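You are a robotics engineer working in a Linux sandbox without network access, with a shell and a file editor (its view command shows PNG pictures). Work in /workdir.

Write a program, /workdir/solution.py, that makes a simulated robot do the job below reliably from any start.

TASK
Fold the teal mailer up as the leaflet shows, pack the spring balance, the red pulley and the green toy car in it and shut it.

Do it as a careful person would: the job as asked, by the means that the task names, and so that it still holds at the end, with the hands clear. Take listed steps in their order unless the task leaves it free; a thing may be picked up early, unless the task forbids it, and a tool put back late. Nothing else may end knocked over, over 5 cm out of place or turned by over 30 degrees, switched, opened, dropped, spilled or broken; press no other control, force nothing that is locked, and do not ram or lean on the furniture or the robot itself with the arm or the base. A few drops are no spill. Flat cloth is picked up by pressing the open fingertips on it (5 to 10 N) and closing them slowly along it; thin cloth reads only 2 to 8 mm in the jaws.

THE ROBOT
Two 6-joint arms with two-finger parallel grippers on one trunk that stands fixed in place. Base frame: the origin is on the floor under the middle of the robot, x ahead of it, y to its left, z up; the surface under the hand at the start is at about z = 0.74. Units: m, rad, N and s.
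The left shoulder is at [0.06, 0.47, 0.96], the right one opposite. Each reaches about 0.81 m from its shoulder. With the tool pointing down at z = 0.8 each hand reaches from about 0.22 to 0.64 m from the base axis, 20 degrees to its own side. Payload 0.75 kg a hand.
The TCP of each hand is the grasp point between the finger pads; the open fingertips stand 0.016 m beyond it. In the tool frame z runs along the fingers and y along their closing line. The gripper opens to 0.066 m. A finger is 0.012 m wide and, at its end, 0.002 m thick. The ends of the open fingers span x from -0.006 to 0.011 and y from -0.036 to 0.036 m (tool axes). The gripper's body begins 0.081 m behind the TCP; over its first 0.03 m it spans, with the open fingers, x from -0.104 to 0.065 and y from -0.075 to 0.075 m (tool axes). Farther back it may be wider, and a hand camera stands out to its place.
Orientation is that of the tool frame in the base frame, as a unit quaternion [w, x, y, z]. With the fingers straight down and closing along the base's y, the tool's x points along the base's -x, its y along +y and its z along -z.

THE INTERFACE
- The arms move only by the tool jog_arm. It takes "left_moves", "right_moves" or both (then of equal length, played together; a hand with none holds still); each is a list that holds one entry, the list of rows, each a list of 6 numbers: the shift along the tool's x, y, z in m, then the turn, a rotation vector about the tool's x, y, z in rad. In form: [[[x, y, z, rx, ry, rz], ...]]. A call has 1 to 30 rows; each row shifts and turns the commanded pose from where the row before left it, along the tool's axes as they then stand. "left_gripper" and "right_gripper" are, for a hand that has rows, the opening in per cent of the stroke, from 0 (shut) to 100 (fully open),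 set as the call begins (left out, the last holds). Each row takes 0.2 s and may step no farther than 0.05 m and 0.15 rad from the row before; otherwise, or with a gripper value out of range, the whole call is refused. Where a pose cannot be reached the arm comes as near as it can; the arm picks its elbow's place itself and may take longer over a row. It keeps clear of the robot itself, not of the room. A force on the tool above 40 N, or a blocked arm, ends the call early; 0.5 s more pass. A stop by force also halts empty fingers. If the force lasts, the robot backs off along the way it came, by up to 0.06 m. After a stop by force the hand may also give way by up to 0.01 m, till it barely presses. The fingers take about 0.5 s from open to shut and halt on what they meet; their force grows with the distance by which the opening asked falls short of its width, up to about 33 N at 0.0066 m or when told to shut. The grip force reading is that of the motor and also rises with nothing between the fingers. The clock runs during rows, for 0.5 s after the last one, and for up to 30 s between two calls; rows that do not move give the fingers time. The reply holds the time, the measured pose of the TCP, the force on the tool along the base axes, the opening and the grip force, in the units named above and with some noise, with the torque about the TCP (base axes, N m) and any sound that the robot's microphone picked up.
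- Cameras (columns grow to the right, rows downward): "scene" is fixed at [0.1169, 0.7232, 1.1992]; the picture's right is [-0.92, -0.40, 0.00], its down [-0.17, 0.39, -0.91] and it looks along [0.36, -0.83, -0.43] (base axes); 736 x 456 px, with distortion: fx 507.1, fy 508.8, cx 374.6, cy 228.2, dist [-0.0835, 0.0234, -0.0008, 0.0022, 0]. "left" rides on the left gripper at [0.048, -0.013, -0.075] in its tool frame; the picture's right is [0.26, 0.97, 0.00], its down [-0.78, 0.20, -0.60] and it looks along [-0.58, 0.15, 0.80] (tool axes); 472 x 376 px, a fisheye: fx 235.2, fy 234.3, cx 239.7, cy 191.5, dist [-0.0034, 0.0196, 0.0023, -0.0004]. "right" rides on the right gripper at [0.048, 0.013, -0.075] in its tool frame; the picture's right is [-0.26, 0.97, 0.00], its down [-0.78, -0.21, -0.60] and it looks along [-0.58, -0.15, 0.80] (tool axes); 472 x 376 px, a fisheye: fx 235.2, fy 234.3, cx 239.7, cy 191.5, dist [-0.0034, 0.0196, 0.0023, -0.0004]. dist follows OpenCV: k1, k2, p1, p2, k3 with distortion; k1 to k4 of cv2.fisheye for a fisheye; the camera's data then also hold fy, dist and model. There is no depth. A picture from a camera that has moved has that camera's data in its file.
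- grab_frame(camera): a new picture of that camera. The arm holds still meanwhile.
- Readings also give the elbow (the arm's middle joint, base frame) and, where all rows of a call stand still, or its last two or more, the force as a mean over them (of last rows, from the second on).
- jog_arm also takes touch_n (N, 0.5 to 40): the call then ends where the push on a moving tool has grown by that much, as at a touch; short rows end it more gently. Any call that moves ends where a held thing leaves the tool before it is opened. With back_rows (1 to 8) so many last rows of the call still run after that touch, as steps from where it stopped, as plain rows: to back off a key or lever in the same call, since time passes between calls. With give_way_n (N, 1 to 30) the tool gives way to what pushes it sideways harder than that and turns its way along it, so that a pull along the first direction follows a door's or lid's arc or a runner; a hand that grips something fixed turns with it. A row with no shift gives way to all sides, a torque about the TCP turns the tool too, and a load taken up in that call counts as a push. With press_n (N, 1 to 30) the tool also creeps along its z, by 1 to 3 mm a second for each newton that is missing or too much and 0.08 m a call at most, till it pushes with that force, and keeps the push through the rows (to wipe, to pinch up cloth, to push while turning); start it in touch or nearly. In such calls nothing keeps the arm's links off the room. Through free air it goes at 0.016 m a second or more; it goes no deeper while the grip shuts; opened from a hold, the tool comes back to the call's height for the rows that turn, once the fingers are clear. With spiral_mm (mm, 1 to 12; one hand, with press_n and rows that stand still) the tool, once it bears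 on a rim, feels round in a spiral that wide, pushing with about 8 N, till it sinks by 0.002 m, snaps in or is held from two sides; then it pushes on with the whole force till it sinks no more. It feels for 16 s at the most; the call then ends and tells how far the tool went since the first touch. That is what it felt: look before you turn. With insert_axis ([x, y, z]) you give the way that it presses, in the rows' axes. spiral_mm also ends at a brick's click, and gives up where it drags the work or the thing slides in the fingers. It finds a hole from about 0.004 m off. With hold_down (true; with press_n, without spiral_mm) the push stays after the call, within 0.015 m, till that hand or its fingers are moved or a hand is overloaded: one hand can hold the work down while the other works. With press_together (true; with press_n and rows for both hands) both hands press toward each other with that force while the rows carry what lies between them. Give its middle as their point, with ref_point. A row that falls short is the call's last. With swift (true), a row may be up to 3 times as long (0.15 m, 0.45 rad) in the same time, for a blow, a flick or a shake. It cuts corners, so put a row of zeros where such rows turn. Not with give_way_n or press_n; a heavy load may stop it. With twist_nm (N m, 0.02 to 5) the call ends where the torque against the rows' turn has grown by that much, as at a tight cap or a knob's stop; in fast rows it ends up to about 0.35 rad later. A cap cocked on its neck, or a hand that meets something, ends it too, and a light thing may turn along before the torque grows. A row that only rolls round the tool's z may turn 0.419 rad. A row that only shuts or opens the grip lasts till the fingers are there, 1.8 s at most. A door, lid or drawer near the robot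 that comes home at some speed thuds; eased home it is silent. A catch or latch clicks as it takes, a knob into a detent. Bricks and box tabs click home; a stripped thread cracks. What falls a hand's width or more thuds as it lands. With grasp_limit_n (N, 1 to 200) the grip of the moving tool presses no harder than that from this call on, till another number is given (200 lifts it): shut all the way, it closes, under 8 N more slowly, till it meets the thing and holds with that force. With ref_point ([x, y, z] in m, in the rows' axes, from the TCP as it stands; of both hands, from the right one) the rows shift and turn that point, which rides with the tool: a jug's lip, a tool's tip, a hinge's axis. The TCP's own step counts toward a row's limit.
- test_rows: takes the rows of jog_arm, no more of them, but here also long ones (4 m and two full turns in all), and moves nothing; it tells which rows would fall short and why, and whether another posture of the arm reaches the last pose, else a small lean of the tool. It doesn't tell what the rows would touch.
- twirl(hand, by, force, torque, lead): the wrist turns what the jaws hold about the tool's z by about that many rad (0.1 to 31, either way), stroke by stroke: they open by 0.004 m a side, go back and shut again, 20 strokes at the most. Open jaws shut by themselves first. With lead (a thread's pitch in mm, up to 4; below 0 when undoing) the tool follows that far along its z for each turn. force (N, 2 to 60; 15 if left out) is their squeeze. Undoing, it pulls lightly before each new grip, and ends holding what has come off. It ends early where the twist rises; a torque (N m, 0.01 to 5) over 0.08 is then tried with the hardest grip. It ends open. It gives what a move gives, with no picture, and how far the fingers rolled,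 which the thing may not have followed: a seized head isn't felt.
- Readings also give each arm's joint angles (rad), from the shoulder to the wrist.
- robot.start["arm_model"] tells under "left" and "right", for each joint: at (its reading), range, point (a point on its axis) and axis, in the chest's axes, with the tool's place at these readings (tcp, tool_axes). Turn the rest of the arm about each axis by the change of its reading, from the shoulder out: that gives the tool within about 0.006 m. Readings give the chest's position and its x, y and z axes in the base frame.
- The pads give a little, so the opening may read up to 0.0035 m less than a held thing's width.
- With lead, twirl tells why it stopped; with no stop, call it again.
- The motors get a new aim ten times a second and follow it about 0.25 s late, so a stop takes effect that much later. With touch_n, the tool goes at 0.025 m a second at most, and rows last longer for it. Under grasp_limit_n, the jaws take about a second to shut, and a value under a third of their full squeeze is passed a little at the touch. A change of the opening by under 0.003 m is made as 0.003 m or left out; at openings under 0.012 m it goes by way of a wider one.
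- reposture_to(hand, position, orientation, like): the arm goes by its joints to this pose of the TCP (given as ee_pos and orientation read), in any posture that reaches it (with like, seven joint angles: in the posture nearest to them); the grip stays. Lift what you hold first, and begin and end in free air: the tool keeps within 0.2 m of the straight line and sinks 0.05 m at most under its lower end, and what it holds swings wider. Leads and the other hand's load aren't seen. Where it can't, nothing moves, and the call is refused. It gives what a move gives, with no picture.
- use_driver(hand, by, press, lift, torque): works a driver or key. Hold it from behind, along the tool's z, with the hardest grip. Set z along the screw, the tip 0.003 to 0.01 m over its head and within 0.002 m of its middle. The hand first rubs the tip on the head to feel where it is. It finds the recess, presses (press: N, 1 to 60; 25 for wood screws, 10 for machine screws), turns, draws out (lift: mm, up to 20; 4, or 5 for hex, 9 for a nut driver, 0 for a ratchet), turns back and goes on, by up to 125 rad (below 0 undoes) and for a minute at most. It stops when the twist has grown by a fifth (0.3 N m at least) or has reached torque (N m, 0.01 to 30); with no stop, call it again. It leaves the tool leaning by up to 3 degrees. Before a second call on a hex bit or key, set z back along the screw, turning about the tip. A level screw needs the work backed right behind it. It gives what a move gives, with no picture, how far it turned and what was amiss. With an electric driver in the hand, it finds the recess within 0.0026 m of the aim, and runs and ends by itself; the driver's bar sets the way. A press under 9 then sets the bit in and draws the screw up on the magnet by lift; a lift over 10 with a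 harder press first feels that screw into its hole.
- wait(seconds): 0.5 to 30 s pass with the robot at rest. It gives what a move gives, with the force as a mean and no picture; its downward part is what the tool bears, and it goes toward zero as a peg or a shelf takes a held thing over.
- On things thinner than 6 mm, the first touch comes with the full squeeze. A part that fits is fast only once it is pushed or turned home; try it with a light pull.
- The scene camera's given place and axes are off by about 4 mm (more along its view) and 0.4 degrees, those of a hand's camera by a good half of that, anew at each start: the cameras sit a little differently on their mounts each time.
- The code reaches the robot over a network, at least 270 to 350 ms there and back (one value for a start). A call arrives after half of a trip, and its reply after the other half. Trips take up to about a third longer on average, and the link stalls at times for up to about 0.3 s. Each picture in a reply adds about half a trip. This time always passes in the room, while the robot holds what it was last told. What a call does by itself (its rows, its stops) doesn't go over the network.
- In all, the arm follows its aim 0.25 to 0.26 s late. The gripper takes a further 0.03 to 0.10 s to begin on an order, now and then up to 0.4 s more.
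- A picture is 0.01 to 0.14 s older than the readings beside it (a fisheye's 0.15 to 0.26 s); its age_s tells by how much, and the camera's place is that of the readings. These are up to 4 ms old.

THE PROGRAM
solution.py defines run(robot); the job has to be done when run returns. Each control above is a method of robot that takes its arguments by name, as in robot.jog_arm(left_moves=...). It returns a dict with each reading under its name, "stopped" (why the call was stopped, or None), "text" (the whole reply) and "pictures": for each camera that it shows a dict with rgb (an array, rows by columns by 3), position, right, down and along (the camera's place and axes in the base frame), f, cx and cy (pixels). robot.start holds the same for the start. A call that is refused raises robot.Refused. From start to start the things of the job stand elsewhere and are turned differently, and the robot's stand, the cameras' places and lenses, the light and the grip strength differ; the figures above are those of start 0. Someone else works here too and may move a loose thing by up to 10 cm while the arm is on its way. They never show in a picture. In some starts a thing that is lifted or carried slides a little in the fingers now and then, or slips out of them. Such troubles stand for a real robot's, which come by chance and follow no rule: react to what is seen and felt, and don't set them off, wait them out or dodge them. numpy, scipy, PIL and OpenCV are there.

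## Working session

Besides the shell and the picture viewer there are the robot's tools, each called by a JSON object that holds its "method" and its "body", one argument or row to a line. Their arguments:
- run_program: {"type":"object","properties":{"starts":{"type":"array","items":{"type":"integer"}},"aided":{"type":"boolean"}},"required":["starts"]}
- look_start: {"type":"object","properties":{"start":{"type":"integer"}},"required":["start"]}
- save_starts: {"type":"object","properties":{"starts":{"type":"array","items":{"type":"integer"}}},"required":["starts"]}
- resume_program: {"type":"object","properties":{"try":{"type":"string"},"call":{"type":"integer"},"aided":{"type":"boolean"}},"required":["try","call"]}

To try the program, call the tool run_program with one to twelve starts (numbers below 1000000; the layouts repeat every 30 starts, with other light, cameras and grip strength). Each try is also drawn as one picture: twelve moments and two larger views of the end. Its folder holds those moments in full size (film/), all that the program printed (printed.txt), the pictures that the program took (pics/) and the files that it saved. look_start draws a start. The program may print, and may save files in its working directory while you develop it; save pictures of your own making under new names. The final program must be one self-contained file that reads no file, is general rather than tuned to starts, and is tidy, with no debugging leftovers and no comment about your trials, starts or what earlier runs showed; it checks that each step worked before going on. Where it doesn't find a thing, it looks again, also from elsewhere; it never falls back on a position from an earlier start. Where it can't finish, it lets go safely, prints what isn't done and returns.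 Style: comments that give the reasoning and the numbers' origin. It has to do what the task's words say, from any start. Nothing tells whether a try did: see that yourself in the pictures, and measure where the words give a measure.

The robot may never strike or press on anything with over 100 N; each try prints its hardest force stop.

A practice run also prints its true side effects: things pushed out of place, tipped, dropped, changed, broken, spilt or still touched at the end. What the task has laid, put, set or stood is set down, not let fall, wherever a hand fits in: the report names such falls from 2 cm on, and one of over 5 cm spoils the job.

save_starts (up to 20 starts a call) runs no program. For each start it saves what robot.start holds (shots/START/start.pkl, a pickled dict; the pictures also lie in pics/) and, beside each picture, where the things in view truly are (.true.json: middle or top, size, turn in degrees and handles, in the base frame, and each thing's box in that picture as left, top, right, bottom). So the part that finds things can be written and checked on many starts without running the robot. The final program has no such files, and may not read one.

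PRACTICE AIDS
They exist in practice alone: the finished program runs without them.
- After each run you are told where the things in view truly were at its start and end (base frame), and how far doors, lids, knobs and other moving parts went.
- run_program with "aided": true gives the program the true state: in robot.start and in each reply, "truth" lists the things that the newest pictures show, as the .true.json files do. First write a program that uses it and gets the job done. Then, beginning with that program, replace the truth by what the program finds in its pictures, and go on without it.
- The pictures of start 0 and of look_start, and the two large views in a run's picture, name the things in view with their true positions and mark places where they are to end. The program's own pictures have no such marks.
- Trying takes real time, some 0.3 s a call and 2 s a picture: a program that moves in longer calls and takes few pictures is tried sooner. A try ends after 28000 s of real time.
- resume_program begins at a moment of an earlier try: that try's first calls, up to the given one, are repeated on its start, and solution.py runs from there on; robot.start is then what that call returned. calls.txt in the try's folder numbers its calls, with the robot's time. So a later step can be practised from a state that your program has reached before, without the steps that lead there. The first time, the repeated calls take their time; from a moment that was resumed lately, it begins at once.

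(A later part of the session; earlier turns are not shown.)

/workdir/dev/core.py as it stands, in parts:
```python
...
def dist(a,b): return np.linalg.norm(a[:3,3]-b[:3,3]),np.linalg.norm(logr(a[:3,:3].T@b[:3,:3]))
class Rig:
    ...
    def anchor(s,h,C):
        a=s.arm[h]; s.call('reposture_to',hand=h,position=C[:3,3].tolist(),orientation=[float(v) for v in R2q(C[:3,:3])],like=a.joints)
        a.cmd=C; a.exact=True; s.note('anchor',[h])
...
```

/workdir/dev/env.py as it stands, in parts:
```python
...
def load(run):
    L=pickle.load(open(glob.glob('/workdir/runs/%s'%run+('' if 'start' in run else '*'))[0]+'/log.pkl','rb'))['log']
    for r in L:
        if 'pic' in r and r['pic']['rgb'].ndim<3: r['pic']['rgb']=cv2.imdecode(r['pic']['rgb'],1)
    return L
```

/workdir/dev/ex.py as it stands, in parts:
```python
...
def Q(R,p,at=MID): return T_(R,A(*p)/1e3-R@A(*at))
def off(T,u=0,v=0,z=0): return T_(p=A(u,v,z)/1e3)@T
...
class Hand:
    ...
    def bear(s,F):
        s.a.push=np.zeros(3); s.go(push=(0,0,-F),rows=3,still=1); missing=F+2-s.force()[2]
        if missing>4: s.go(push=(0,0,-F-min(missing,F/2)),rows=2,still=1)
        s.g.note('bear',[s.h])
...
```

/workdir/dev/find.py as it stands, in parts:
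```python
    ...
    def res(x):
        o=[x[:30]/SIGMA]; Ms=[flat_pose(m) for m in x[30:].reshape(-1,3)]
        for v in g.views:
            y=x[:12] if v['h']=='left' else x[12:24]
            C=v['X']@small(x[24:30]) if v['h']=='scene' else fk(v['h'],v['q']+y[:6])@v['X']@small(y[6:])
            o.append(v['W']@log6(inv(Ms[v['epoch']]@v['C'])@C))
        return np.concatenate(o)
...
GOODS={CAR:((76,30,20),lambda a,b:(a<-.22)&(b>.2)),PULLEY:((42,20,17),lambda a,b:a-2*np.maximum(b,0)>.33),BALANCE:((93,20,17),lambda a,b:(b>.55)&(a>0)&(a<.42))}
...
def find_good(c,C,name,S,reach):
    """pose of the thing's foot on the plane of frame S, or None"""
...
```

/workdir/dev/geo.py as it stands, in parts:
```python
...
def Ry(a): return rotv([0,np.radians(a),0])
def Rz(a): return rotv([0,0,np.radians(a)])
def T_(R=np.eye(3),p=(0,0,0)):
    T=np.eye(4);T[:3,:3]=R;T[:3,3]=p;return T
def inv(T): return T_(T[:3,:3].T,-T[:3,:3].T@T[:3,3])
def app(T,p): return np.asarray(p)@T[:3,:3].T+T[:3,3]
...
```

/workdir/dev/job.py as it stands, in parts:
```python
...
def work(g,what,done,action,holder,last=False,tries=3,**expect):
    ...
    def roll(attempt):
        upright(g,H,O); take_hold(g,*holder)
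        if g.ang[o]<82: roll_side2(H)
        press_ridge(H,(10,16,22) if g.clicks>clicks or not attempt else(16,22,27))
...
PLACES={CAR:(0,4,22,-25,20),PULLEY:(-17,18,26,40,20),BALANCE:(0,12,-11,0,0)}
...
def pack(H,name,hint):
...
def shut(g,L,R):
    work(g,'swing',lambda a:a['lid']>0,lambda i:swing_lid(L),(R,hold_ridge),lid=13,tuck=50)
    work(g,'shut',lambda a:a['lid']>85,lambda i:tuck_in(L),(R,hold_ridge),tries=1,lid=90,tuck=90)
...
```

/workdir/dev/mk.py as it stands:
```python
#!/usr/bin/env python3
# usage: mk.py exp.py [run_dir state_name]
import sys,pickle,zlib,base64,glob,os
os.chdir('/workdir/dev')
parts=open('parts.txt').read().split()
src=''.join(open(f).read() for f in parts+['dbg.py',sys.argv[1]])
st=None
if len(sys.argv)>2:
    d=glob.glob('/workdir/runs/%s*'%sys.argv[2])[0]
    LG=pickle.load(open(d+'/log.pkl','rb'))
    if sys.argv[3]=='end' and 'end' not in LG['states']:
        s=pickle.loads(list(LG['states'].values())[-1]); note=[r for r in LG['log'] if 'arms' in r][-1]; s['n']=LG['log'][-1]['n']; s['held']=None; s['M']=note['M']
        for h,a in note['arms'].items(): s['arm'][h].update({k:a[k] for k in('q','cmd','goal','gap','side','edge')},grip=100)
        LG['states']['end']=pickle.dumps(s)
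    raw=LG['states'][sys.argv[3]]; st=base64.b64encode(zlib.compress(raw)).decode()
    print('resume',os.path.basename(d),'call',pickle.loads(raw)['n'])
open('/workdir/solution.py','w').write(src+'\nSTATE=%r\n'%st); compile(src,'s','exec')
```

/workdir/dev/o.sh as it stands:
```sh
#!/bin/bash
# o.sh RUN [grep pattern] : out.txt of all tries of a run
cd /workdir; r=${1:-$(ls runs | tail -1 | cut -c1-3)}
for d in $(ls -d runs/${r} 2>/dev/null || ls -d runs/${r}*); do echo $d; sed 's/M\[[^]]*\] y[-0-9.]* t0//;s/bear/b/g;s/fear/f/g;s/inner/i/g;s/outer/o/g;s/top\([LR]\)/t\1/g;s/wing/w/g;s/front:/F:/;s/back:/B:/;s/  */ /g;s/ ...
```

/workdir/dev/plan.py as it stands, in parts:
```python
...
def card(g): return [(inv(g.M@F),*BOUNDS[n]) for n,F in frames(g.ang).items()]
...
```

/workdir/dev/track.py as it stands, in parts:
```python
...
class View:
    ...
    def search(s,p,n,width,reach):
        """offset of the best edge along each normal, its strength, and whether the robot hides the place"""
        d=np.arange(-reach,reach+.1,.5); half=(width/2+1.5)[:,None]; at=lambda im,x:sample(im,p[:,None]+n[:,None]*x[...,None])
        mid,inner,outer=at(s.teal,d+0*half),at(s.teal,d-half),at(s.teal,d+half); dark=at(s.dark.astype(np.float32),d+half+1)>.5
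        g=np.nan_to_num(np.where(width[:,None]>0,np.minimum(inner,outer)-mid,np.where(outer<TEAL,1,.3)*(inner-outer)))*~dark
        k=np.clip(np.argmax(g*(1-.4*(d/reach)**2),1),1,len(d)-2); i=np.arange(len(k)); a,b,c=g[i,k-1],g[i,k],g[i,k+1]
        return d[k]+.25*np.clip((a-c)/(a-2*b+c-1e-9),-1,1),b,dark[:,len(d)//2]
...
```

View /workdir/dev/z.png

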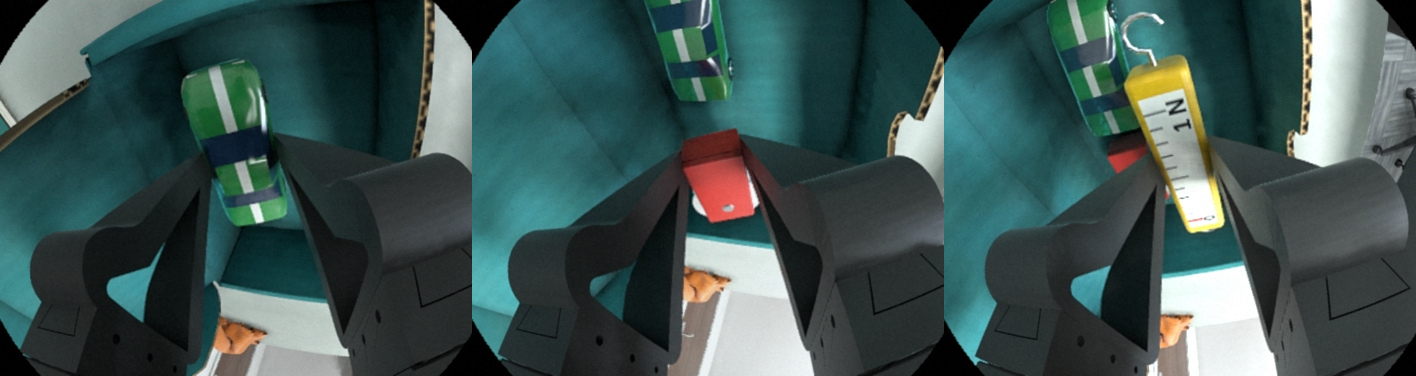

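```bash
cd /workdir && cat > /tmp/v.py <<'E'
import sys,re; sys.argv=['x']; __name__='m'
exec(open('/workdir/dev/env.py').read())
def bias(C,P,size):
    l,w,h=np.array(size)/1e3; o=app(inv(P),C[:3,3]); c=np.array(list(itertools.product((-l/2,l/2),(-w/2,w/2),(0,h))))
    q=o+(c-o)*((h/2-o[2])/(c[:,2]-o[2]))[:,None]; return (q.min(0)+q.max(0))[:2]/2
rat=[]; res={n:[] for n in GOODS}; hov={n:[] for n in GOODS}
for s in (1,3,6,10,11,12,15,16,17,18,19,20):
    txt=open('/workdir/runs/063_start%d/out.txt'%s).read()
    rat+=[(int(a)/int(b),s,t) for t,a,b in re.findall(r'OBS (.*?) (\d+)/(\d+) moved',txt)]
    m=re.search(r'\d+ misfit \[(.*?)\]',txt,re.S).group(1).split(); print(s,len(m),max(map(float,m)),end=' | ')
    L=load('063_start%d'%s); k=0
    for i,r in enumerate(L):
        if r.get('tag')=='over' and 'pic' in r:
            name=list(GOODS)[k%3]; k+=1; Tt=[x for x in L[:i] if 'arms' in x][-1]['arms']['right']['true']; along,lean=PLACES[name][:2]
            B=r['M']@T_(Ry(-PLACES[name][4])@Rz(-90))
            G=min((Q(Ry(lean)@np.diag([1.,-1,-1])@Rz(f),(-along,0,6)) for f in(0,180)),key=lambda G:dist(B@G,Tt)[1]); S=Tt@inv(G)
            P=find_good(r['pic'],r['T'],name,S,.09)
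            if P is not None: P2=P@T_(p=(*-bias(r['T'],P,GOODS[name][0]),0)); res[name].append(((inv(S)@P)[0,3]*1e3,(inv(S)@P2)[0,3]*1e3))
print()
for n in res: print(n,np.round(np.array(res[n]).T))
rat.sort(); print([(round(a,2),s,t) for a,s,t in rat[:12]],len(rat),np.median([r[0] for r in rat]))
E
python3 /tmp/v.py; grep -h -c setback runs/063_*/out.txt | xargs; grep -h -E 'setback|tight| ! ' runs/063_*/out.txt | grep -v 'heard' | sed -E 's/^[0-9]+ +//' | cut -c1-70 | sort | uniq -c | sort -rn | head
```

```text
1 25 1.1 | 3 22 5.6 | 6 25 1.2 | 10 22 1.0 | 11 25 0.9 | 12 22 0.9 | 15 25 0.9 | 16 25 1.3 | 17 25 1.2 | 18 28 1.0 | 19 22 1.2 | 20 25 1.1 | 
green toy car [[-2. -3. -2. -4. -2. -5.  2. -3. -3. -4.  3.]
 [ 3.  2.  3.  1.  3.  0.  7.  2.  2.  1.  8.]]
red pulley [[-4. -9. -3. -4. -8.  0. -3. -8. -6. -8.]
 [ 0. -5. -2. -1. -4.  0.  1. -4. -2. -4.]]
spring balance [[-12. -11.  -9.  -6. -10.  -6.  -6.  -3.  -5.  -7.  -7.]
 [ -7.  -5.  -2.   0.  -4.   0.  -0.   3.   1.  -1.  -1.]]
[(0.82, 17, 'raise outerR'), (0.84, 19, 'wingR'), (0.85, 19, 'held'), (0.86, 17, 'held'), (0.87, 20, 'swing'), (0.88, 17, 'held'), (0.88, 17, 'tuck'), (0.88, 19, 'upright'), (0.88, 17, 'held'), (0.88, 17, 'wingL'), (0.89, 1, 'raise outerL'), (0.89, 6, 'bearR')] 391 0.9678864824495892
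0 0 0 2 0 0 0 2 0 0 0 0
      4 ! stopped in row 1 (left hand): the held thing left the tool; the comm
      3 tight route left 17 19
      3 ! stopped in row 3 (right hand): the held thing left the tool; the com
      3 ! stopped in row 1 (right hand): the held thing left the tool; the com
      2 tight route right 16 19
      2 tight route left 16 19
      2 setback green toy car no grasp
      2 setback bearR out of reach
      2 ! right hand out of reach, approached as far as the arm can: row 2 (ro
      1 tight route right 15 19
```

```bash
cd /workdir && for s in 1 3 6 10 11 12 15 16 17 19 20; do echo -n "$s: "; grep OBS runs/063_start$s/out.txt | sed -E 's/^[0-9]+ OBS (.*) [0-9]+\/[0-9]+ moved.*/\1/' | grep -v -E '^(held|released)$' | sort | uniq -c | awk '$1>1{printf "%s %s x%s; ",$2,$3,$1}'; grep -c 'home' runs/063_start$s/out.txt; done; grep -h heard runs/063_*/out.txt | sed -E 's/^[0-9]+ +//' | cut -c1-70 | sort | uniq -c | sort -rn | head -5
```

```text
1: 2
3: 2
6: recentred  x2; upright  x2; 2
10: 3
11: 2
12: lift innerL x2; 2
15: raise outerR x2; upright  x2; 2
16: 2
17: lift innerR x2; raise outerR x2; recentred  x2; upright  x3; 2
19: upright  x2; 2
20: upright  x2; 3
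     22 ! heard: click, click
```

```bash
cd /workdir && grep -E 'misfit|^[0-9]+ off |^[0-9]+ D ' -A1 runs/063_start3/out.txt | cut -c1-200 | head -12; W=150 dev/o.sh 063_start15 | grep -E -A14 'OBS lift iR' | grep -E 'OBS|down|under|arc' | sed -E 's/[bfFB][LR]?:[0-9]+ ?//g' | head -8; cat > /tmp/v.py <<'E'
import pickle,numpy as np
L=pickle.load(open('/workdir/runs/063_start3/log.pkl','rb'))['log']; prev=None
for r in L[:130]:
    for t in r.get('truth') or []:
        if t['name']=='teal mailer' and (t['centre'],t['yaw'])!=prev: prev=(t['centre'],t['yaw']); print(r['n'],r.get('tag'),t['centre'],t['yaw'])
E
python3 /tmp/v.py | head; W=150 dev/o.sh 063 '^[0-9]+ (under|arc) ' | sed -E 's/ g[0-9].*//;s/at\[[^]]*\]//' | grep -E 'under|runs' | cut -d' ' -f3-6 | paste -s -d' ' | cut -c1-900
```

```text
18 work [345.  70.] misfit [0.7 0.5 0.3 0.3 0.7 0.6 0.4 0.7 0.4]
41 off 41 0.8
49 touch left 2.2 0.3 7
--
68 off 4 0.1
68 misfit [0.4 0.8 0.7 0.4 0.8 0.7 0.9 1.1 0.9 0.4 1.  0.3 0.4 1.1 0.7 1.  1.  0.7 5.6 0.2 0.7 0.4] dq [-18.5   4.6  -6.8 -24.9  34.9  36.4  15.1   8.3 -15.2  16.9 -62.2 -68.1]
68 D [ 0.   0.  18.1  6.3  8.7  0. ]
68 == state prepare
--
89 off l at[ 78.7 148.7  25.4] e[ 0.7  0.9 -1.1] F[ 5 -3 -3] g65.7/0 M[.339, .058, .742] y-1.0 t0 bearL:16
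92 OBS lift bearL 933/938 moved 1 -0 -0.5 bearL:16/-99
--
333 OBS lift iR 729/750 moved 1 0 0.0 iR:12/-99
338 down r at[-8.8 -193.4 19.4] e[0.2 -0.1 0.1] F[2 3 -3] g56.1/0 iR:9
339 under r at[-5.5 -154.1 25.3] e[3.5 -3.6 -1.1] F[0 -6 3] g56.3/1 iR:19 oR:4 tR:8
1 anchor [0.3, 0.051, 0.741] -92.0
49 _ [0.301, 0.05, 0.741] -92.0
50 _ [0.301, 0.05, 0.742] -92.0
56 drag [0.335, 0.06, 0.742] -91.0
57 haul [0.339, 0.06, 0.742] -91.0
58 haul [0.339, 0.058, 0.742] -91.0
59 _ [0.338, 0.059, 0.742] -91.0
60 _ [0.337, 0.058, 0.742] -91.0
75 _ [0.337, 0.059, 0.742] -91.0
85 side [0.338, 0.059, 0.742] -91.0
runs/063_start1 r  e[4.2 -4. l  e[6.9 7.7 runs/063_start10 r  e[5.6 -6.4 l  e[-1.3 1.3 runs/063_start11 r  e[6.1 -5.2 l  e[-1.3 -0.7 runs/063_start12 r  e[5.1 -7.2 l  e[-0.8 0.3 runs/063_start15 r  e[0.2 -0.1 r  e[3.5 -3.6 l  e[-0.8 2.3 runs/063_start16 r  e[4.1 -7. l  e[6.5 8.2 runs/063_start17 r  e[17.6 -20.5 r  e[5. -4.5 l  e[1.3 1.9 runs/063_start18 runs/063_start19 r  e[5.2 -6.3 l  e[-0.7 1.8 runs/063_start20 r  e[6.8 -5.3 l  e[0.2 2.1 runs/063_start3 r  e[6.4 -5.8 l  e[3.7 6.6 runs/063_start6 r  e[2.6 -0.1 l  e[1.9 1.2
```

```bash
cd /workdir && for d in runs/063_*; do grep -E '^[0-9]+ (arc|off [lr] at)' $d/out.txt | awk '/ arc /{match($0,/e\[[^]]*\]/); e=substr($0,RSTART+2,RLENGTH-3); h=$3; getline; if(match($0,/(inner|top|outer)[LR]:-?[0-9]+/)||1){ s=""; n=split($0,a," "); for(i=1;i<=n;i++) if(a[i]~(h=="l"?"^(innerL|[bf]earL)":"^innerR")) s=s" "a[i]; print h,e,s}}' | tr -s ' ' | sed 's/bearL:8[0-9]//;s/fearL:[89][0-9]//;s/inner/i/;s/earL//g' | paste -s -d'|'; done
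```

```text
l -1.8 -2. 2.1 b:15|l -1.3 0.6 -0.5 b:-5 f:13|r 1. -1.6 -0.5 iR:10|l 0.3 -0.2 1.7   iL:11
l -1. -3.1 3.9 b:16|l 0.5 0.6 -0.3 b:-6 f:13|r 0.9 1. 1.9 iR:11|l 0.6 -0.5 0.8   iL:10
l -0.4 -2.8 4.2 b:17|l -0.9 2.3 -2.6 f:11|r 0.2 -0.2 0.4 iR:11|l -2.4 -8.3 1.4 b:90  iL:6
l -0.8 -2. 2.5 b:15|l -0.5 0.9 -1.3 f:12|r 0. 0.4 1.2 iR:11|l -2.1 -6.6 0.3  |l 1.2 1.7 -1.   iL:9
l -1. -2.3 3.1 b:15|l -1. 1.9 -2.7 f:11|r 1.4 -1.7 -0.5 iR:9|l -0.6 0.8 -0.1 b:90  iL:8
l -0.9 -1.8 1.9 b:15|l -0.4 1.5 -2. f:11|r 1.2 -1.8 -0.3 iR:8|l -0.3 -0.4 0.9   iL:9
l -0.3 -2.9 4.1 b:16|l -0.9 2.2 -3.5 f:10|r -7.1 9.3 3.4 |r -0.5 2.4 3.3 iR:12|l -0. 0.7 0.4 b:91  iL:9
l 1. -2.2 1.9 b:15|l 0.8 -6.1 0.7 f:20
l 0.1 -3.2 3.5 b:16|l 0.4 1.2 -0.8 f:12|r 1.2 0.2 0.7 iR:8|l 0.8 0.9 -0.4 b:90  iL:9
l -1.2 -1.3 1.1 b:14|l -0.9 1.4 -1.7 f:12|r -0.5 0.7 1.1 iR:10|l 0. 0.7 -0.7   iL:8
l -0.3 -2. 2.8 b:16|l 1.1 0.9 -0.9 f:12|r 0.3 0.6 0.8 iR:12|l -0.3 -4.2 1.5   iL:12
l -1.9 -2.1 2.8 b:16|l -1.2 0.3 0.3 f:13|r 0.7 -1.3 -1.1 iR:8|l 0.9 1.8 -1.3   iL:8
```

```bash
cd /workdir && W=150 dev/o.sh 063_start15 | awk '$1>=280 && $1<=360' | grep -E 'OBS|down|under|arc|raise|side|touch' | sed -E 's/[bfFB][LR]?:[-0-9/]+ ?//g' | cut -c1-120
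```

```text
293 OBS upright 718/750 moved -0 -0 0.0 
298 down r at[-9. -192.5 20.2] e[0. 0.7 -0.1] F[-1 0 -2] g56.1/0 
299 under r at[-8.8 -150.7 26.7] e[0.2 -0.1 -0.8] F[-2 -3 2] g56.1/0 
300 raise r at[-8.7 -137.5 58.4] e[0.3 1.4 0.9] F[-1 0 -4] g56.1/0 
301 raise r at[-8.1 -116.6 85.6] e[0.9 -0.1 1.4] F[1 0 -3] g56.1/0 
302 raise r at[-9.3 -90.8 95.9] e[-0.3 0.2 -0.6] F[-3 -5 0] g56.1/0 
303 raise r at[-8.9 -62.4 97.9] e[0.1 0.2 -1.4] F[-3 -6 1] g56.1/0 
315 OBS raise oR 738/766 moved 0 -0 0.0 oR:-0/0 tR:8/-99 iR:19/-99
323 touch right 3.0 0.5 12
324 side r at[-19.1 -212.3 1.1] e[0.9 -1.3 0.4] F[-4 -16 4] g65.9/0 
326 arc r at[-18.6 -201.1 37.8] e[1.4 -1.7 -0.5] F[-3 -13 5] g65.9/0 iR:21 tR:15
333 OBS lift iR 729/750 moved 1 0 0.0 iR:12/-99
338 down r at[-8.8 -193.4 19.4] e[0.2 -0.1 0.1] F[2 3 -3] g56.1/0 iR:9
339 under r at[-5.5 -154.1 25.3] e[3.5 -3.6 -1.1] F[0 -6 3] g56.3/1 iR:19 oR:4 tR:8
340 raise r at[-8.4 -141.5 53.1] e[0.6 -2.5 -4.4] F[1 -1 -3] g56.3/1 iR:17 oR:20 tR:7
341 raise r at[-8. -119.5 81.1] e[1. -3. -3.1] F[0 0 -5] g56.3/1 iR:14 oR:46 tR:5
342 raise r at[-7.7 -92.5 95.7] e[1.3 -1.5 -0.8] F[-3 -6 0] g56.3/0 iR:14 oR:68 tR:5
343 raise r at[-8.7 -64.1 99.8] e[0.3 -1.5 0.4] F[-3 -7 1] g56.1/0 iR:14 oR:88 tR:5
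355 OBS raise oR 748/777 moved -0 0 0.2 oR:44/44 tR:34/-99 iR:19/-99
355 == state raisedR
```

```bash
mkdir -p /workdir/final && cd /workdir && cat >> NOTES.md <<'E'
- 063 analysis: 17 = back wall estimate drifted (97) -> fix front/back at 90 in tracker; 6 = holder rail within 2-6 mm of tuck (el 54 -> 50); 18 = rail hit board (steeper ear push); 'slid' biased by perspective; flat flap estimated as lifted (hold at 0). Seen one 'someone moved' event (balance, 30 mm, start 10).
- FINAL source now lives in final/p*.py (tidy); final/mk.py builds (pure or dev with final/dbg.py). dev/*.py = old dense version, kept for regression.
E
cat > final/p1.py <<'E'
"""Folds the teal mailer, packs the toy car, the pulley and the spring balance, and shuts the lid.

The order is the leaflet's: front and back wall up, ears in, right wall rolled, left wall rolled,
tuck and wings in. The goods go in before the lid is shut.

* The arms' readings are some millimetres and degrees off. So both hands first look at the flat
  blank, whose outline is known, and joint offsets and camera mounts are fitted to those views.
* Then one hand holds the card down while the other bends one crease at a time. A crease keeps
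  only about 0.55 of its bend, or 0.64 when held for 30 s, less 5 degrees. That sets how far past
  its goal each one is bent.
* After each step a model of the folded card is fitted to new pictures. The step counts when its
  crease is seen at the right angle (a side wall must also be heard to click), else it is repeated.

Poses are 4 x 4 matrices in metres. Places on the mailer are given in millimetres and degrees, in
its own frame: origin under the middle of its floor, u toward the lid, v to the left, z up.
"""
import itertools
import math
from dataclasses import dataclass

import cv2
import numpy as np
from scipy.optimize import least_squares
from scipy.spatial import cKDTree
from scipy.spatial.transform import Rotation


class Setback(Exception):
    """A motion went wrong. The hands draw back, look, and try again."""


class Stuck(Exception):
    """Trying again has not helped."""


# ==================================================================================================
# Geometry
# ==================================================================================================

def vec(*numbers):
    return np.array(numbers, float)


def unit(v):
    v = np.asarray(v, float)
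    return v / (np.linalg.norm(v, axis=-1, keepdims=True) + 1e-12)


def dots(a, b):
    return (a * b).sum(1)


def cos_sin(degrees):
    return vec(np.cos(np.radians(degrees)), np.sin(np.radians(degrees)))


def steps(start, end, step):
    """Even steps of at most `step`, without the start."""
    return np.linspace(start, end, int(abs(start - end) / step) + 2)[1:]


def rotation(v):
    """Matrix of a rotation vector (Rodrigues), written out because the planner needs many."""
    x, y, z = v
    t = math.sqrt(x * x + y * y + z * z)
    if t < 1e-12:
        return np.eye(3)
    x, y, z = x / t, y / t, z / t
    s, c = math.sin(t), math.cos(t)
    k = 1 - c
    return np.array([[c + x * x * k, x * y * k - z * s, x * z * k + y * s],
                     [x * y * k + z * s, c + y * y * k, y * z * k - x * s],
                     [x * z * k - y * s, y * z * k + x * s, c + z * z * k]])


def rotation_vector(R):
    return Rotation.from_matrix(R).as_rotvec()


def Rx(degrees):
    return rotation((np.radians(degrees), 0, 0))


def Ry(degrees):
    return rotation((0, np.radians(degrees), 0))


def Rz(degrees):
    return rotation((0, 0, np.radians(degrees)))


def pose(R=np.eye(3), p=(0, 0, 0)):
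    T = np.eye(4)
    T[:3, :3], T[:3, 3] = R, p
    return T


def inv(T):
    return pose(T[:3, :3].T, -T[:3, :3].T @ T[:3, 3])


def apply(T, points):
    return np.asarray(points) @ T[:3, :3].T + T[:3, 3]


def from_six(x):
    """Pose of a rotation vector followed by a shift."""
    return pose(rotation(x[:3]), x[3:6])


def to_six(T):
    return np.r_[rotation_vector(T[:3, :3]), T[:3, 3]]


def planar(x, y, yaw):
    return pose(rotation((0, 0, yaw)), (x, y, 0))


def to_planar(T):
    return vec(T[0, 3], T[1, 3], np.arctan2(T[1, 0], T[0, 0]))


def between(a, b, t):
    turn = rotation_vector(a[:3, :3].T @ b[:3, :3])
    return pose(a[:3, :3] @ rotation(turn * t), a[:3, 3] * (1 - t) + b[:3, 3] * t)


def apart(a, b):
    """Distance (m) and angle (rad) between two poses."""
    turn = rotation_vector(a[:3, :3].T @ b[:3, :3])
    return np.linalg.norm(a[:3, 3] - b[:3, 3]), np.linalg.norm(turn)


def moved(T, u=0, v=0, z=0):
    """The pose shifted by millimetres along the axes that it is given in."""
    return pose(p=vec(u, v, z) / 1e3) @ T


def backed(T, mm):
    """The tool's pose drawn back along the fingers."""
    return T @ pose(p=(0, 0, -mm / 1e3))


def tool_axes(along, x_hint):
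    z = unit(along)
    x = unit(np.asarray(x_hint, float) - z * np.dot(x_hint, z))
    return np.array([x, np.cross(z, x), z]).T


def aim(azimuth, rise, x_hint=(0, 0, -1)):
    """Axes of a tool whose wrist lies toward `azimuth` from its tips, `rise` above the level."""
    return tool_axes(-(Rz(azimuth) @ Ry(-rise))[:, 0], x_hint)


def inside(polygon, points):
    a = np.asarray(polygon, float)
    b = np.roll(a, -1, 0)
    x, y = points[:, 0, None], points[:, 1, None]
    crossing = (b[:, 0] - a[:, 0]) * (y - a[:, 1]) / (b[:, 1] - a[:, 1] + 1e-12) + a[:, 0]
    return (((a[:, 1] > y) != (b[:, 1] > y)) & (x < crossing)).sum(1) % 2 == 1


# ==================================================================================================
# The arms
# ==================================================================================================

SIDES = ('left', 'right')
OTHER = {'left': 'right', 'right': 'left'}
LEFTWARD = {'left': 1., 'right': -1.}
TABLE = .74
ON_TABLE = pose(p=(0, 0, TABLE))
OPEN = 66                           # the jaws' stroke, mm
TIP = .016                          # the fingertips stand this far beyond the TCP
MIDDLE = vec(.0025, 0, TIP)         # between the fingertips, which span x from -0.006 to 0.011
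DOWN = np.diag([-1., 1, -1])

# Links and joint ranges of the robot's arm model. The upper arm is 0.3 m with a 0.06 m crank.
UPPER_ARM, CRANK, FOREARM, WRIST_TO_TCP = np.hypot(.3, .06), np.arctan2(.06, .3), .3, .1998
JOINT_LOW = vec(-3.054, -1.815, .035, -3.054, -1.833, -3.054)
JOINT_HIGH = vec(3.054, 1.222, 3.107, 3.054, 2.199, 3.054)
FLANGE = np.array([[0., 0, 1], [0, 1, 0], [-1, 0, 0]])
STIFFNESS = vec(60, 290, 250, 30, 90, 20)       # N m/rad: joint deflection against tool force


def shoulder(side):
    return vec(.06, .47 * LEFTWARD[side], .96)


def links(side, q):
    """Tool pose, elbow and wrist at the joint angles q. The two arms mirror each other."""
    s = -LEFTWARD[side]
    R = rotation((0, 0, s * q[0]))
    elbow = shoulder(side) + R @ rotation((0, q[1] + CRANK, 0)) @ vec(0, 0, UPPER_ARM)
    R = R @ rotation((0, q[1] + q[2] - np.pi / 2, 0))
    wrist = elbow + R[:, 0] * FOREARM
    R = R @ rotation((s * q[3], 0, 0)) @ rotation((0, q[4], 0)) @ rotation((s * q[5], 0, 0))
    R = R @ FLANGE
    return pose(R, wrist + R[:, 2] * WRIST_TO_TCP), elbow, wrist


def forward(side, q):
    return links(side, q)[0]


def joints(side, T, flipped=False):
    """Joint angles of a tool pose with the elbow up, or None beyond the arm's length."""
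    s = -LEFTWARD[side]
    wrist = T[:3, 3] - T[:3, 2] * WRIST_TO_TCP - shoulder(side)
    d = np.linalg.norm(wrist)
    spread = (UPPER_ARM ** 2 + d * d - FOREARM ** 2) / (2 * UPPER_ARM * d)
    if abs(spread) > 1:
        return None
    q0 = np.arctan2(wrist[1], wrist[0])
    q1 = np.pi / 2 - np.arcsin(wrist[2] / d) - np.arccos(spread) - CRANK
    inner = np.arccos((UPPER_ARM ** 2 + FOREARM ** 2 - d * d) / (2 * UPPER_ARM * FOREARM))
    q2 = np.pi - inner + CRANK
    R = (rotation((0, 0, q0)) @ rotation((0, q1 + q2 - np.pi / 2, 0))).T @ T[:3, :3] @ FLANGE.T
    f = -1 if flipped else 1
    q3, q5 = np.arctan2(f * R[1, 0], -f * R[2, 0]), np.arctan2(f * R[0, 1], f * R[0, 2])
    return vec(s * q0, q1, q2, s * q3, f * np.arccos(np.clip(R[0, 0], -1, 1)), s * q5)


def jacobian(side, q, point):
    """How a point of the tool moves with each joint, one row a joint."""
    p = apply(forward(side, q), point)
    return np.array([apply(forward(side, q + d), point) - p for d in np.eye(6) * 1e-5]) / 1e-5


def sag_and_band(side, q):
    """How far each joint sags from its command, and the half width of its friction band (rad).

    Both grow at shoulder and elbow with the lever of the weight that they bear. The factors are
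    fitted to the difference between commanded and read angles in free air.
    """
    T, elbow, wrist = links(side, q)
    base, gripper = shoulder(side), wrist + T[:3, 2] * .1
    outward = vec(np.cos(q[0]), -LEFTWARD[side] * np.sin(q[0]), 0)
    upper = (.6 * (elbow - base) + (wrist - base) + 1.5 * (gripper - base)) @ outward
    fore = ((wrist - elbow) + 1.5 * (gripper - elbow)) @ outward
    return (vec(0, .0154 * upper, .013 * fore, 0, 0, 0),
            vec(.0017, .0117 * upper, .014 * fore, .003, .004, .003))


class Arm:
    """Readings and calibration of one arm, and the commands that bring it where it should be."""

    def __init__(self, side, start):
        self.side = side
        self.offsets = np.zeros(6)      # true joint angles less the read ones
        self.mount = np.eye(4)          # correction of the hand camera's given pose
        self.heading = np.zeros(6)      # the way each joint last turned: friction holds it back
        self.trim = np.zeros((3, 6))    # learnt rest of the friction, indexed by the heading
        self.push = np.zeros(3)         # force that the command leans on the work with, base axes
        self.point = vec(0, 0, TIP)     # the point of the tool that works
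        self.opening = OPEN             # as last asked, mm
        self.table = 1.                 # height at which a fingertip last felt the table, mm
        self.update(start)
        self.halted()

    def update(self, reply):
        side = self.side
        w, *xyz = reply[side + '_orientation']
        self.read = pose(Rotation.from_quat([*xyz, w]).as_matrix(), reply[side + '_ee_pos'])
        # Seven angles are read; the third belongs to no joint. The pose is read more finely.
        self.posture = list(reply[side + '_joint angles'])
        self.q = joints(side, self.read, self.posture[5] < 0)
        if self.q is None:
            self.q = np.delete(self.posture, 2)
        self.gap = reply[side + '_finger_gap'] * 1e3
        self.force = vec(*reply[side + '_force'])

    def true(self):
        return forward(self.side, self.q + self.offsets)

    def halted(self):
        """After a stop the robot holds the place it is at, so its command is known only roughly."""
        self.command = forward(self.side, self.q - sag_and_band(self.side, self.q)[0])
        self.command_known = False
        self.goal = self.true()
        self.heading = np.zeros(6)

    def plan(self, goals, push=None):
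        """Commands for these true poses, while the push changes evenly to a new one."""
        before = self.push
        self.push = before if push is None else vec(*push)
        last, heading, commands = self.q, self.heading, []
        for i, goal in enumerate(goals, 1):
            q = joints(self.side, goal)
            if q is None:
                raise Setback('out of reach')
            q = q - self.offsets
            turning = abs(q - last) > .001
            heading = np.where(turning, np.sign(q - last), heading)
            last = np.where(turning, q, last)
            give = jacobian(self.side, q, self.point) / STIFFNESS[:, None]
            more = give @ (self.push - before)
            # A joint that stands still meets its friction on the side where its load grows.
            heading = np.where(~turning & (abs(more) > .002), np.sign(more), heading)
            sag, band = sag_and_band(self.side, q)
            friction = heading * band - self.trim[heading.astype(int), range(6)]
            lean = give @ before + more * i / len(goals)
            commands.append(forward(self.side, q + lean - sag + friction))
        self.heading = heading
        return commands

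    def learn(self, q_before):
        """Trims the friction model by half of the error left after a move through free air."""
        if not self.command_known:
            return
        sag, band = sag_and_band(self.side, self.q)
        error = self.q - joints(self.side, self.command) - sag + self.heading * band
        if abs(error[0]) > .012 or np.linalg.norm(self.force) > 11:     # something is in the way
            return
        for j, way in enumerate(self.heading.astype(int)):
            rest = error[j] - self.trim[way, j]
            # A joint that has not moved shows only that its friction is at least so large.
            if way and ((self.q[j] - q_before[j]) * way > .001 or rest * way < 0):
                self.trim[way, j] += .5 * np.clip(rest, -.006, .006)
        self.trim[0] = (self.trim[1] + self.trim[-1]) / 2


class Rig:
    """The robot, and all that is known of the things on the table."""

    def __init__(self, robot):
        self.robot = robot
        self.arms = {side: Arm(side, robot.start) for side in SIDES}
        self.scene_mount = np.eye(4)    # correction of the scene camera's given pose
        self.sightings = []             # views of the flat blank
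        self.places = []                # where the flat blank has lain, in turn
        self.mailer = None              # its pose now
        self.bench = None               # the pose at which it is worked on
        self.angles = dict.fromkeys(PANELS, 0.)
        # Creases whose angle is beyond doubt: not yet touched, or locked by the tabs.
        self.known = {f'{side} {strip}': 0. for side in SIDES for strip in STRIPS}
        self.locked = []                # the sides whose wall has clicked home
        self.board = None               # pose of the top of the board that the goods lie on
        self.hold = None                # which hand holds the mailer down, and how
        self.load = None                # what the right hand carries
        self.clicks = 0

    def call(self, name, **arguments):
        try:
            reply = getattr(self.robot, name)(**arguments)
        except self.robot.Refused as refusal:
            raise Setback(f'refused: {refusal}') from refusal
        lines = reply['text'].split('\n')
        self.clicks += sum(line.count('click') for line in lines if line.startswith('heard'))
        if name != 'grab_frame':
            for arm in self.arms.values():
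                arm.update(reply)
        return reply

    def send(self, commands, **options):
        """Plays commanded poses. False if the robot broke off because its jaws came empty."""
        paths = {side: [self.arms[side].command] for side in commands}
        for targets in zip(*commands.values()):
            legs = [(path, path[-1], T) for path, T in zip(paths.values(), targets)]
            # A row may be 0.05 m and 0.15 rad long, and a call may have 30 rows.
            count = int(max(max(vec(*apart(a, b)) / (.045, .14)) for _, a, b in legs)) + 1
            for path, a, b in legs:
                path += [between(a, b, (k + 1) / count) for k in range(count)]
        for first in range(0, min(map(len, paths.values())) - 1, 30):
            parts = {side: path[first:first + 31] for side, path in paths.items()}
            moves = {side + '_moves': [[np.roll(to_six(inv(a) @ b), 3).tolist()
                                        for a, b in zip(part, part[1:])]]
                     for side, part in parts.items()}
            reply = self.call('jog_arm', **moves, **options)
            for side, part in parts.items():
                self.arms[side].command = part[-1]
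            stop = reply['stopped']
            if stop or 'approached as far' in reply['text']:
                for side in SIDES if stop else parts:       # a stop resets both arms' commands
                    self.arms[side].halted()
                if stop and 'left the tool' in stop:
                    return False
                raise Setback(stop or 'out of reach')
        return True

    def move(self, goals, push=None, step=.03, turn=.12, rows=1, still=0, free=False, **options):
        """Moves the hands together through their lists of true poses, in the base frame.

        Each leg takes at least `rows` rows, none longer than `step` (m) and `turn` (rad), and
        `still` rows at rest follow. `free` says that nothing is touched on the way.
        """
        paths = {side: [self.arms[side].goal] for side in goals}
        for targets in zip(*goals.values()):
            legs = [(path, path[-1], T) for path, T in zip(paths.values(), targets)]
            longest = max(max(vec(*apart(a, b)) / (step, turn)) for _, a, b in legs)
            count = max(rows, int(longest - 1e-6) + 1)
            for path, a, b in legs:
                path += [between(a, b, (k + 1) / count) for k in range(count)]
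        commands, q_before = {}, {}
        for side, path in paths.items():
            arm = self.arms[side]
            planned = arm.plan(path[1:], push and push[side])
            commands[side], q_before[side] = planned + planned[-1:] * still, arm.q
            arm.goal = path[-1]
        finished = self.send(commands, **options)
        if finished and free:
            for side in goals:
                self.arms[side].learn(q_before[side])
        return finished

    def settle(self, *sides):
        """Takes out the last millimetres of error before a hand touches anything."""
        arms = [self.arms[side] for side in sides]
        for _ in range(2):
            late = {arm.side: [arm.goal] for arm in arms if apart(arm.true(), arm.goal)[0] > .001}
            if late:
                self.move(late, free=True)
        if any(apart(arm.true(), arm.goal)[0] > .009 for arm in arms):
            raise Setback('something is in the way')

    def anchor(self, side, command):
        """Rows are relative to the command, so an absolute move makes that known exactly."""
        arm = self.arms[side]
        x, y, z, w = Rotation.from_matrix(command[:3, :3]).as_quat().tolist()
        self.call('reposture_to', hand=side, position=command[:3, 3].tolist(),
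                  orientation=[w, x, y, z], like=arm.posture)
        arm.command, arm.command_known = command, True

    def look(self, camera):
        return Picture(self, self.call('grab_frame', camera=camera), camera)

    def camera_pose(self, picture):
        """Where the camera truly was, by the present calibration."""
        if picture.camera == 'scene':
            return picture.given @ self.scene_mount
        arm = self.arms[picture.camera]
        return forward(arm.side, picture.q + arm.offsets) @ picture.given @ arm.mount


# ==================================================================================================
# The mailer
# ==================================================================================================

CARD = 3.                               # thickness, mm
STRIPS = ('outer', 'top', 'inner')      # a side wall rolls over: up, across and down again


@dataclass
class Panel:
    """A flat part of the blank, in mm. A positive angle at its crease lifts it off the table."""
    parent: str
    pivot: tuple
    axis: tuple
    outline: np.ndarray


def cut_pattern():
    """The blank as it lies flat, measured in pictures of it. Parents come before children."""
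    notch = [(-113, 0) + 10 * cos_sin(a) for a in range(-90, 91, 45)]
    tuck = np.array([(217.7, 72.5), (254, 72), (263, 69), (269.5, 62.5), (272, 53)])
    ear = np.array([(58, 85), (58, 130), (61, 134), (94.5, 134), (108.5, 110), (110.5, 85)])
    middle = {
        'floor': ('', 0, [(-54, -88.2), (54, -88.2), (54, 88.2), (-54, 88.2)]),
        'front': ('floor', -54, [(-54, -85), (-113, -85), *notch, (-113, 85), (-54, 85)]),
        'back': ('floor', 54, [(54, -85), (113, -85), (113, 85), (54, 85)]),
        'lid': ('back', 113, [(113, -76.7), (217.7, -76.7), (217.7, 76.7), (113, 76.7)]),
        'tuck': ('lid', 217.7, [*tuck * (1, -1), *tuck[::-1]])}
    paired = {
        'front ear': ('front', 85, ear * (-1, 1)),
        'back ear': ('back', 85, ear),
        'outer': ('floor', 88.2, [(-55, 88.2), (-55, 147.3), (55, 147.3), (55, 88.2)]),
        'top': ('outer', 147.3, [(-51.5, 147.3), (-51.5, 154.1), (51.5, 154.1), (51.5, 147.3)]),
        'inner': ('top', 154.1, [(-51.5, 154.1), (-48.5, 212), (48.5, 212), (51.5, 154.1)]),
        'wing': ('lid', 76.7, [(115, 76.7), (118, 90), (128, 104), (160, 127), (194, 127),
                               (211, 76.7)])}
    panels = {name: Panel(parent, (u, 0), (0, -np.sign(u)), np.array(outline, float))
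              for name, (parent, u, outline) in middle.items()}
    for side, s in LEFTWARD.items():
        for name, (parent, v, outline) in paired.items():
            parent = f'{side} {parent}' if parent in paired else parent
            panels[f'{side} {name}'] = Panel(parent, (0, v * s), (s, 0), np.array(outline) * (1, s))
    return panels


PANELS = cut_pattern()
NAMES = list(PANELS)
WALL = {1: 'back', -1: 'front'}         # by the sign of u


def frames(angles):
    """For each panel, the pose that carries it from the flat blank to its folded place."""
    F = {'floor': np.eye(4)}
    for name in NAMES[1:]:
        panel = PANELS[name]
        R = rotation(np.radians(angles.get(name, 0.)) * vec(*panel.axis, 0))
        pivot = vec(*panel.pivot, CARD / 2) / 1e3
        F[name] = F[panel.parent] @ pose(R, pivot - R @ pivot)
    return F


def on_card(F, u, v, z=CARD / 2):
    """Where a point of the flat blank is, in mm, once its panel has the pose F."""
    return apply(F, vec(u, v, z) / 1e3) * 1e3


def lineage(name):
    """The creases that move this panel."""
    return [] if name == 'floor' else lineage(PANELS[name].parent) + [name]


MOVED_BY = np.array([[crease in lineage(name) for crease in NAMES] for name in NAMES])


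class Border:
    """Points 3 mm apart round every panel, halfway through the card."""

    def __init__(self):
        rows = []
        for i, panel in enumerate(PANELS.values()):
            others = [p.outline for p in PANELS.values() if p is not panel]
            for a, b in zip(panel.outline, np.roll(panel.outline, -1, 0)):
                count = max(1, int(np.linalg.norm(b - a) / 3))
                points = a + (b - a) * ((np.arange(count) + .5) / count)[:, None]
                out = unit((b[1] - a[1], a[0] - b[0]))
                if inside(panel.outline, ((a + b) / 2 + out * .2)[None])[0]:
                    out = -out
                # Where no other panel adjoins, the card is cut and shows its brown core.
                cut = ~np.any([inside(other, points + out * .3) for other in others], 0)
                rows += [(i, *p / 1e3, CARD / 2e3, *out, 0, c) for p, c in zip(points, cut)]
        rows = np.array(rows)
        self.panel, self.cut = rows[:, 0].astype(int), rows[:, 7] > 0
        self.points, self.outward = rows[:, 1:4], rows[:, 4:7]

    def folded(self, F):
        """The points, their outward directions and their panels' normals."""
        T = np.array([F[name] for name in NAMES])[self.panel]
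        R = T[:, :3, :3]
        return (np.einsum('nij,nj->ni', R, self.points) + T[:, :3, 3],
                np.einsum('nij,nj->ni', R, self.outward), R[:, :, 2])


BORDER = Border()


def first_hit(F, origin, rays):
    """Distance to the first panel on each ray, and that panel's number (-1 for none)."""
    nearest, which = np.full(len(rays), np.inf), np.full(len(rays), -1)
    for i, (name, panel) in enumerate(PANELS.items()):
        to_flat = inv(F[name])
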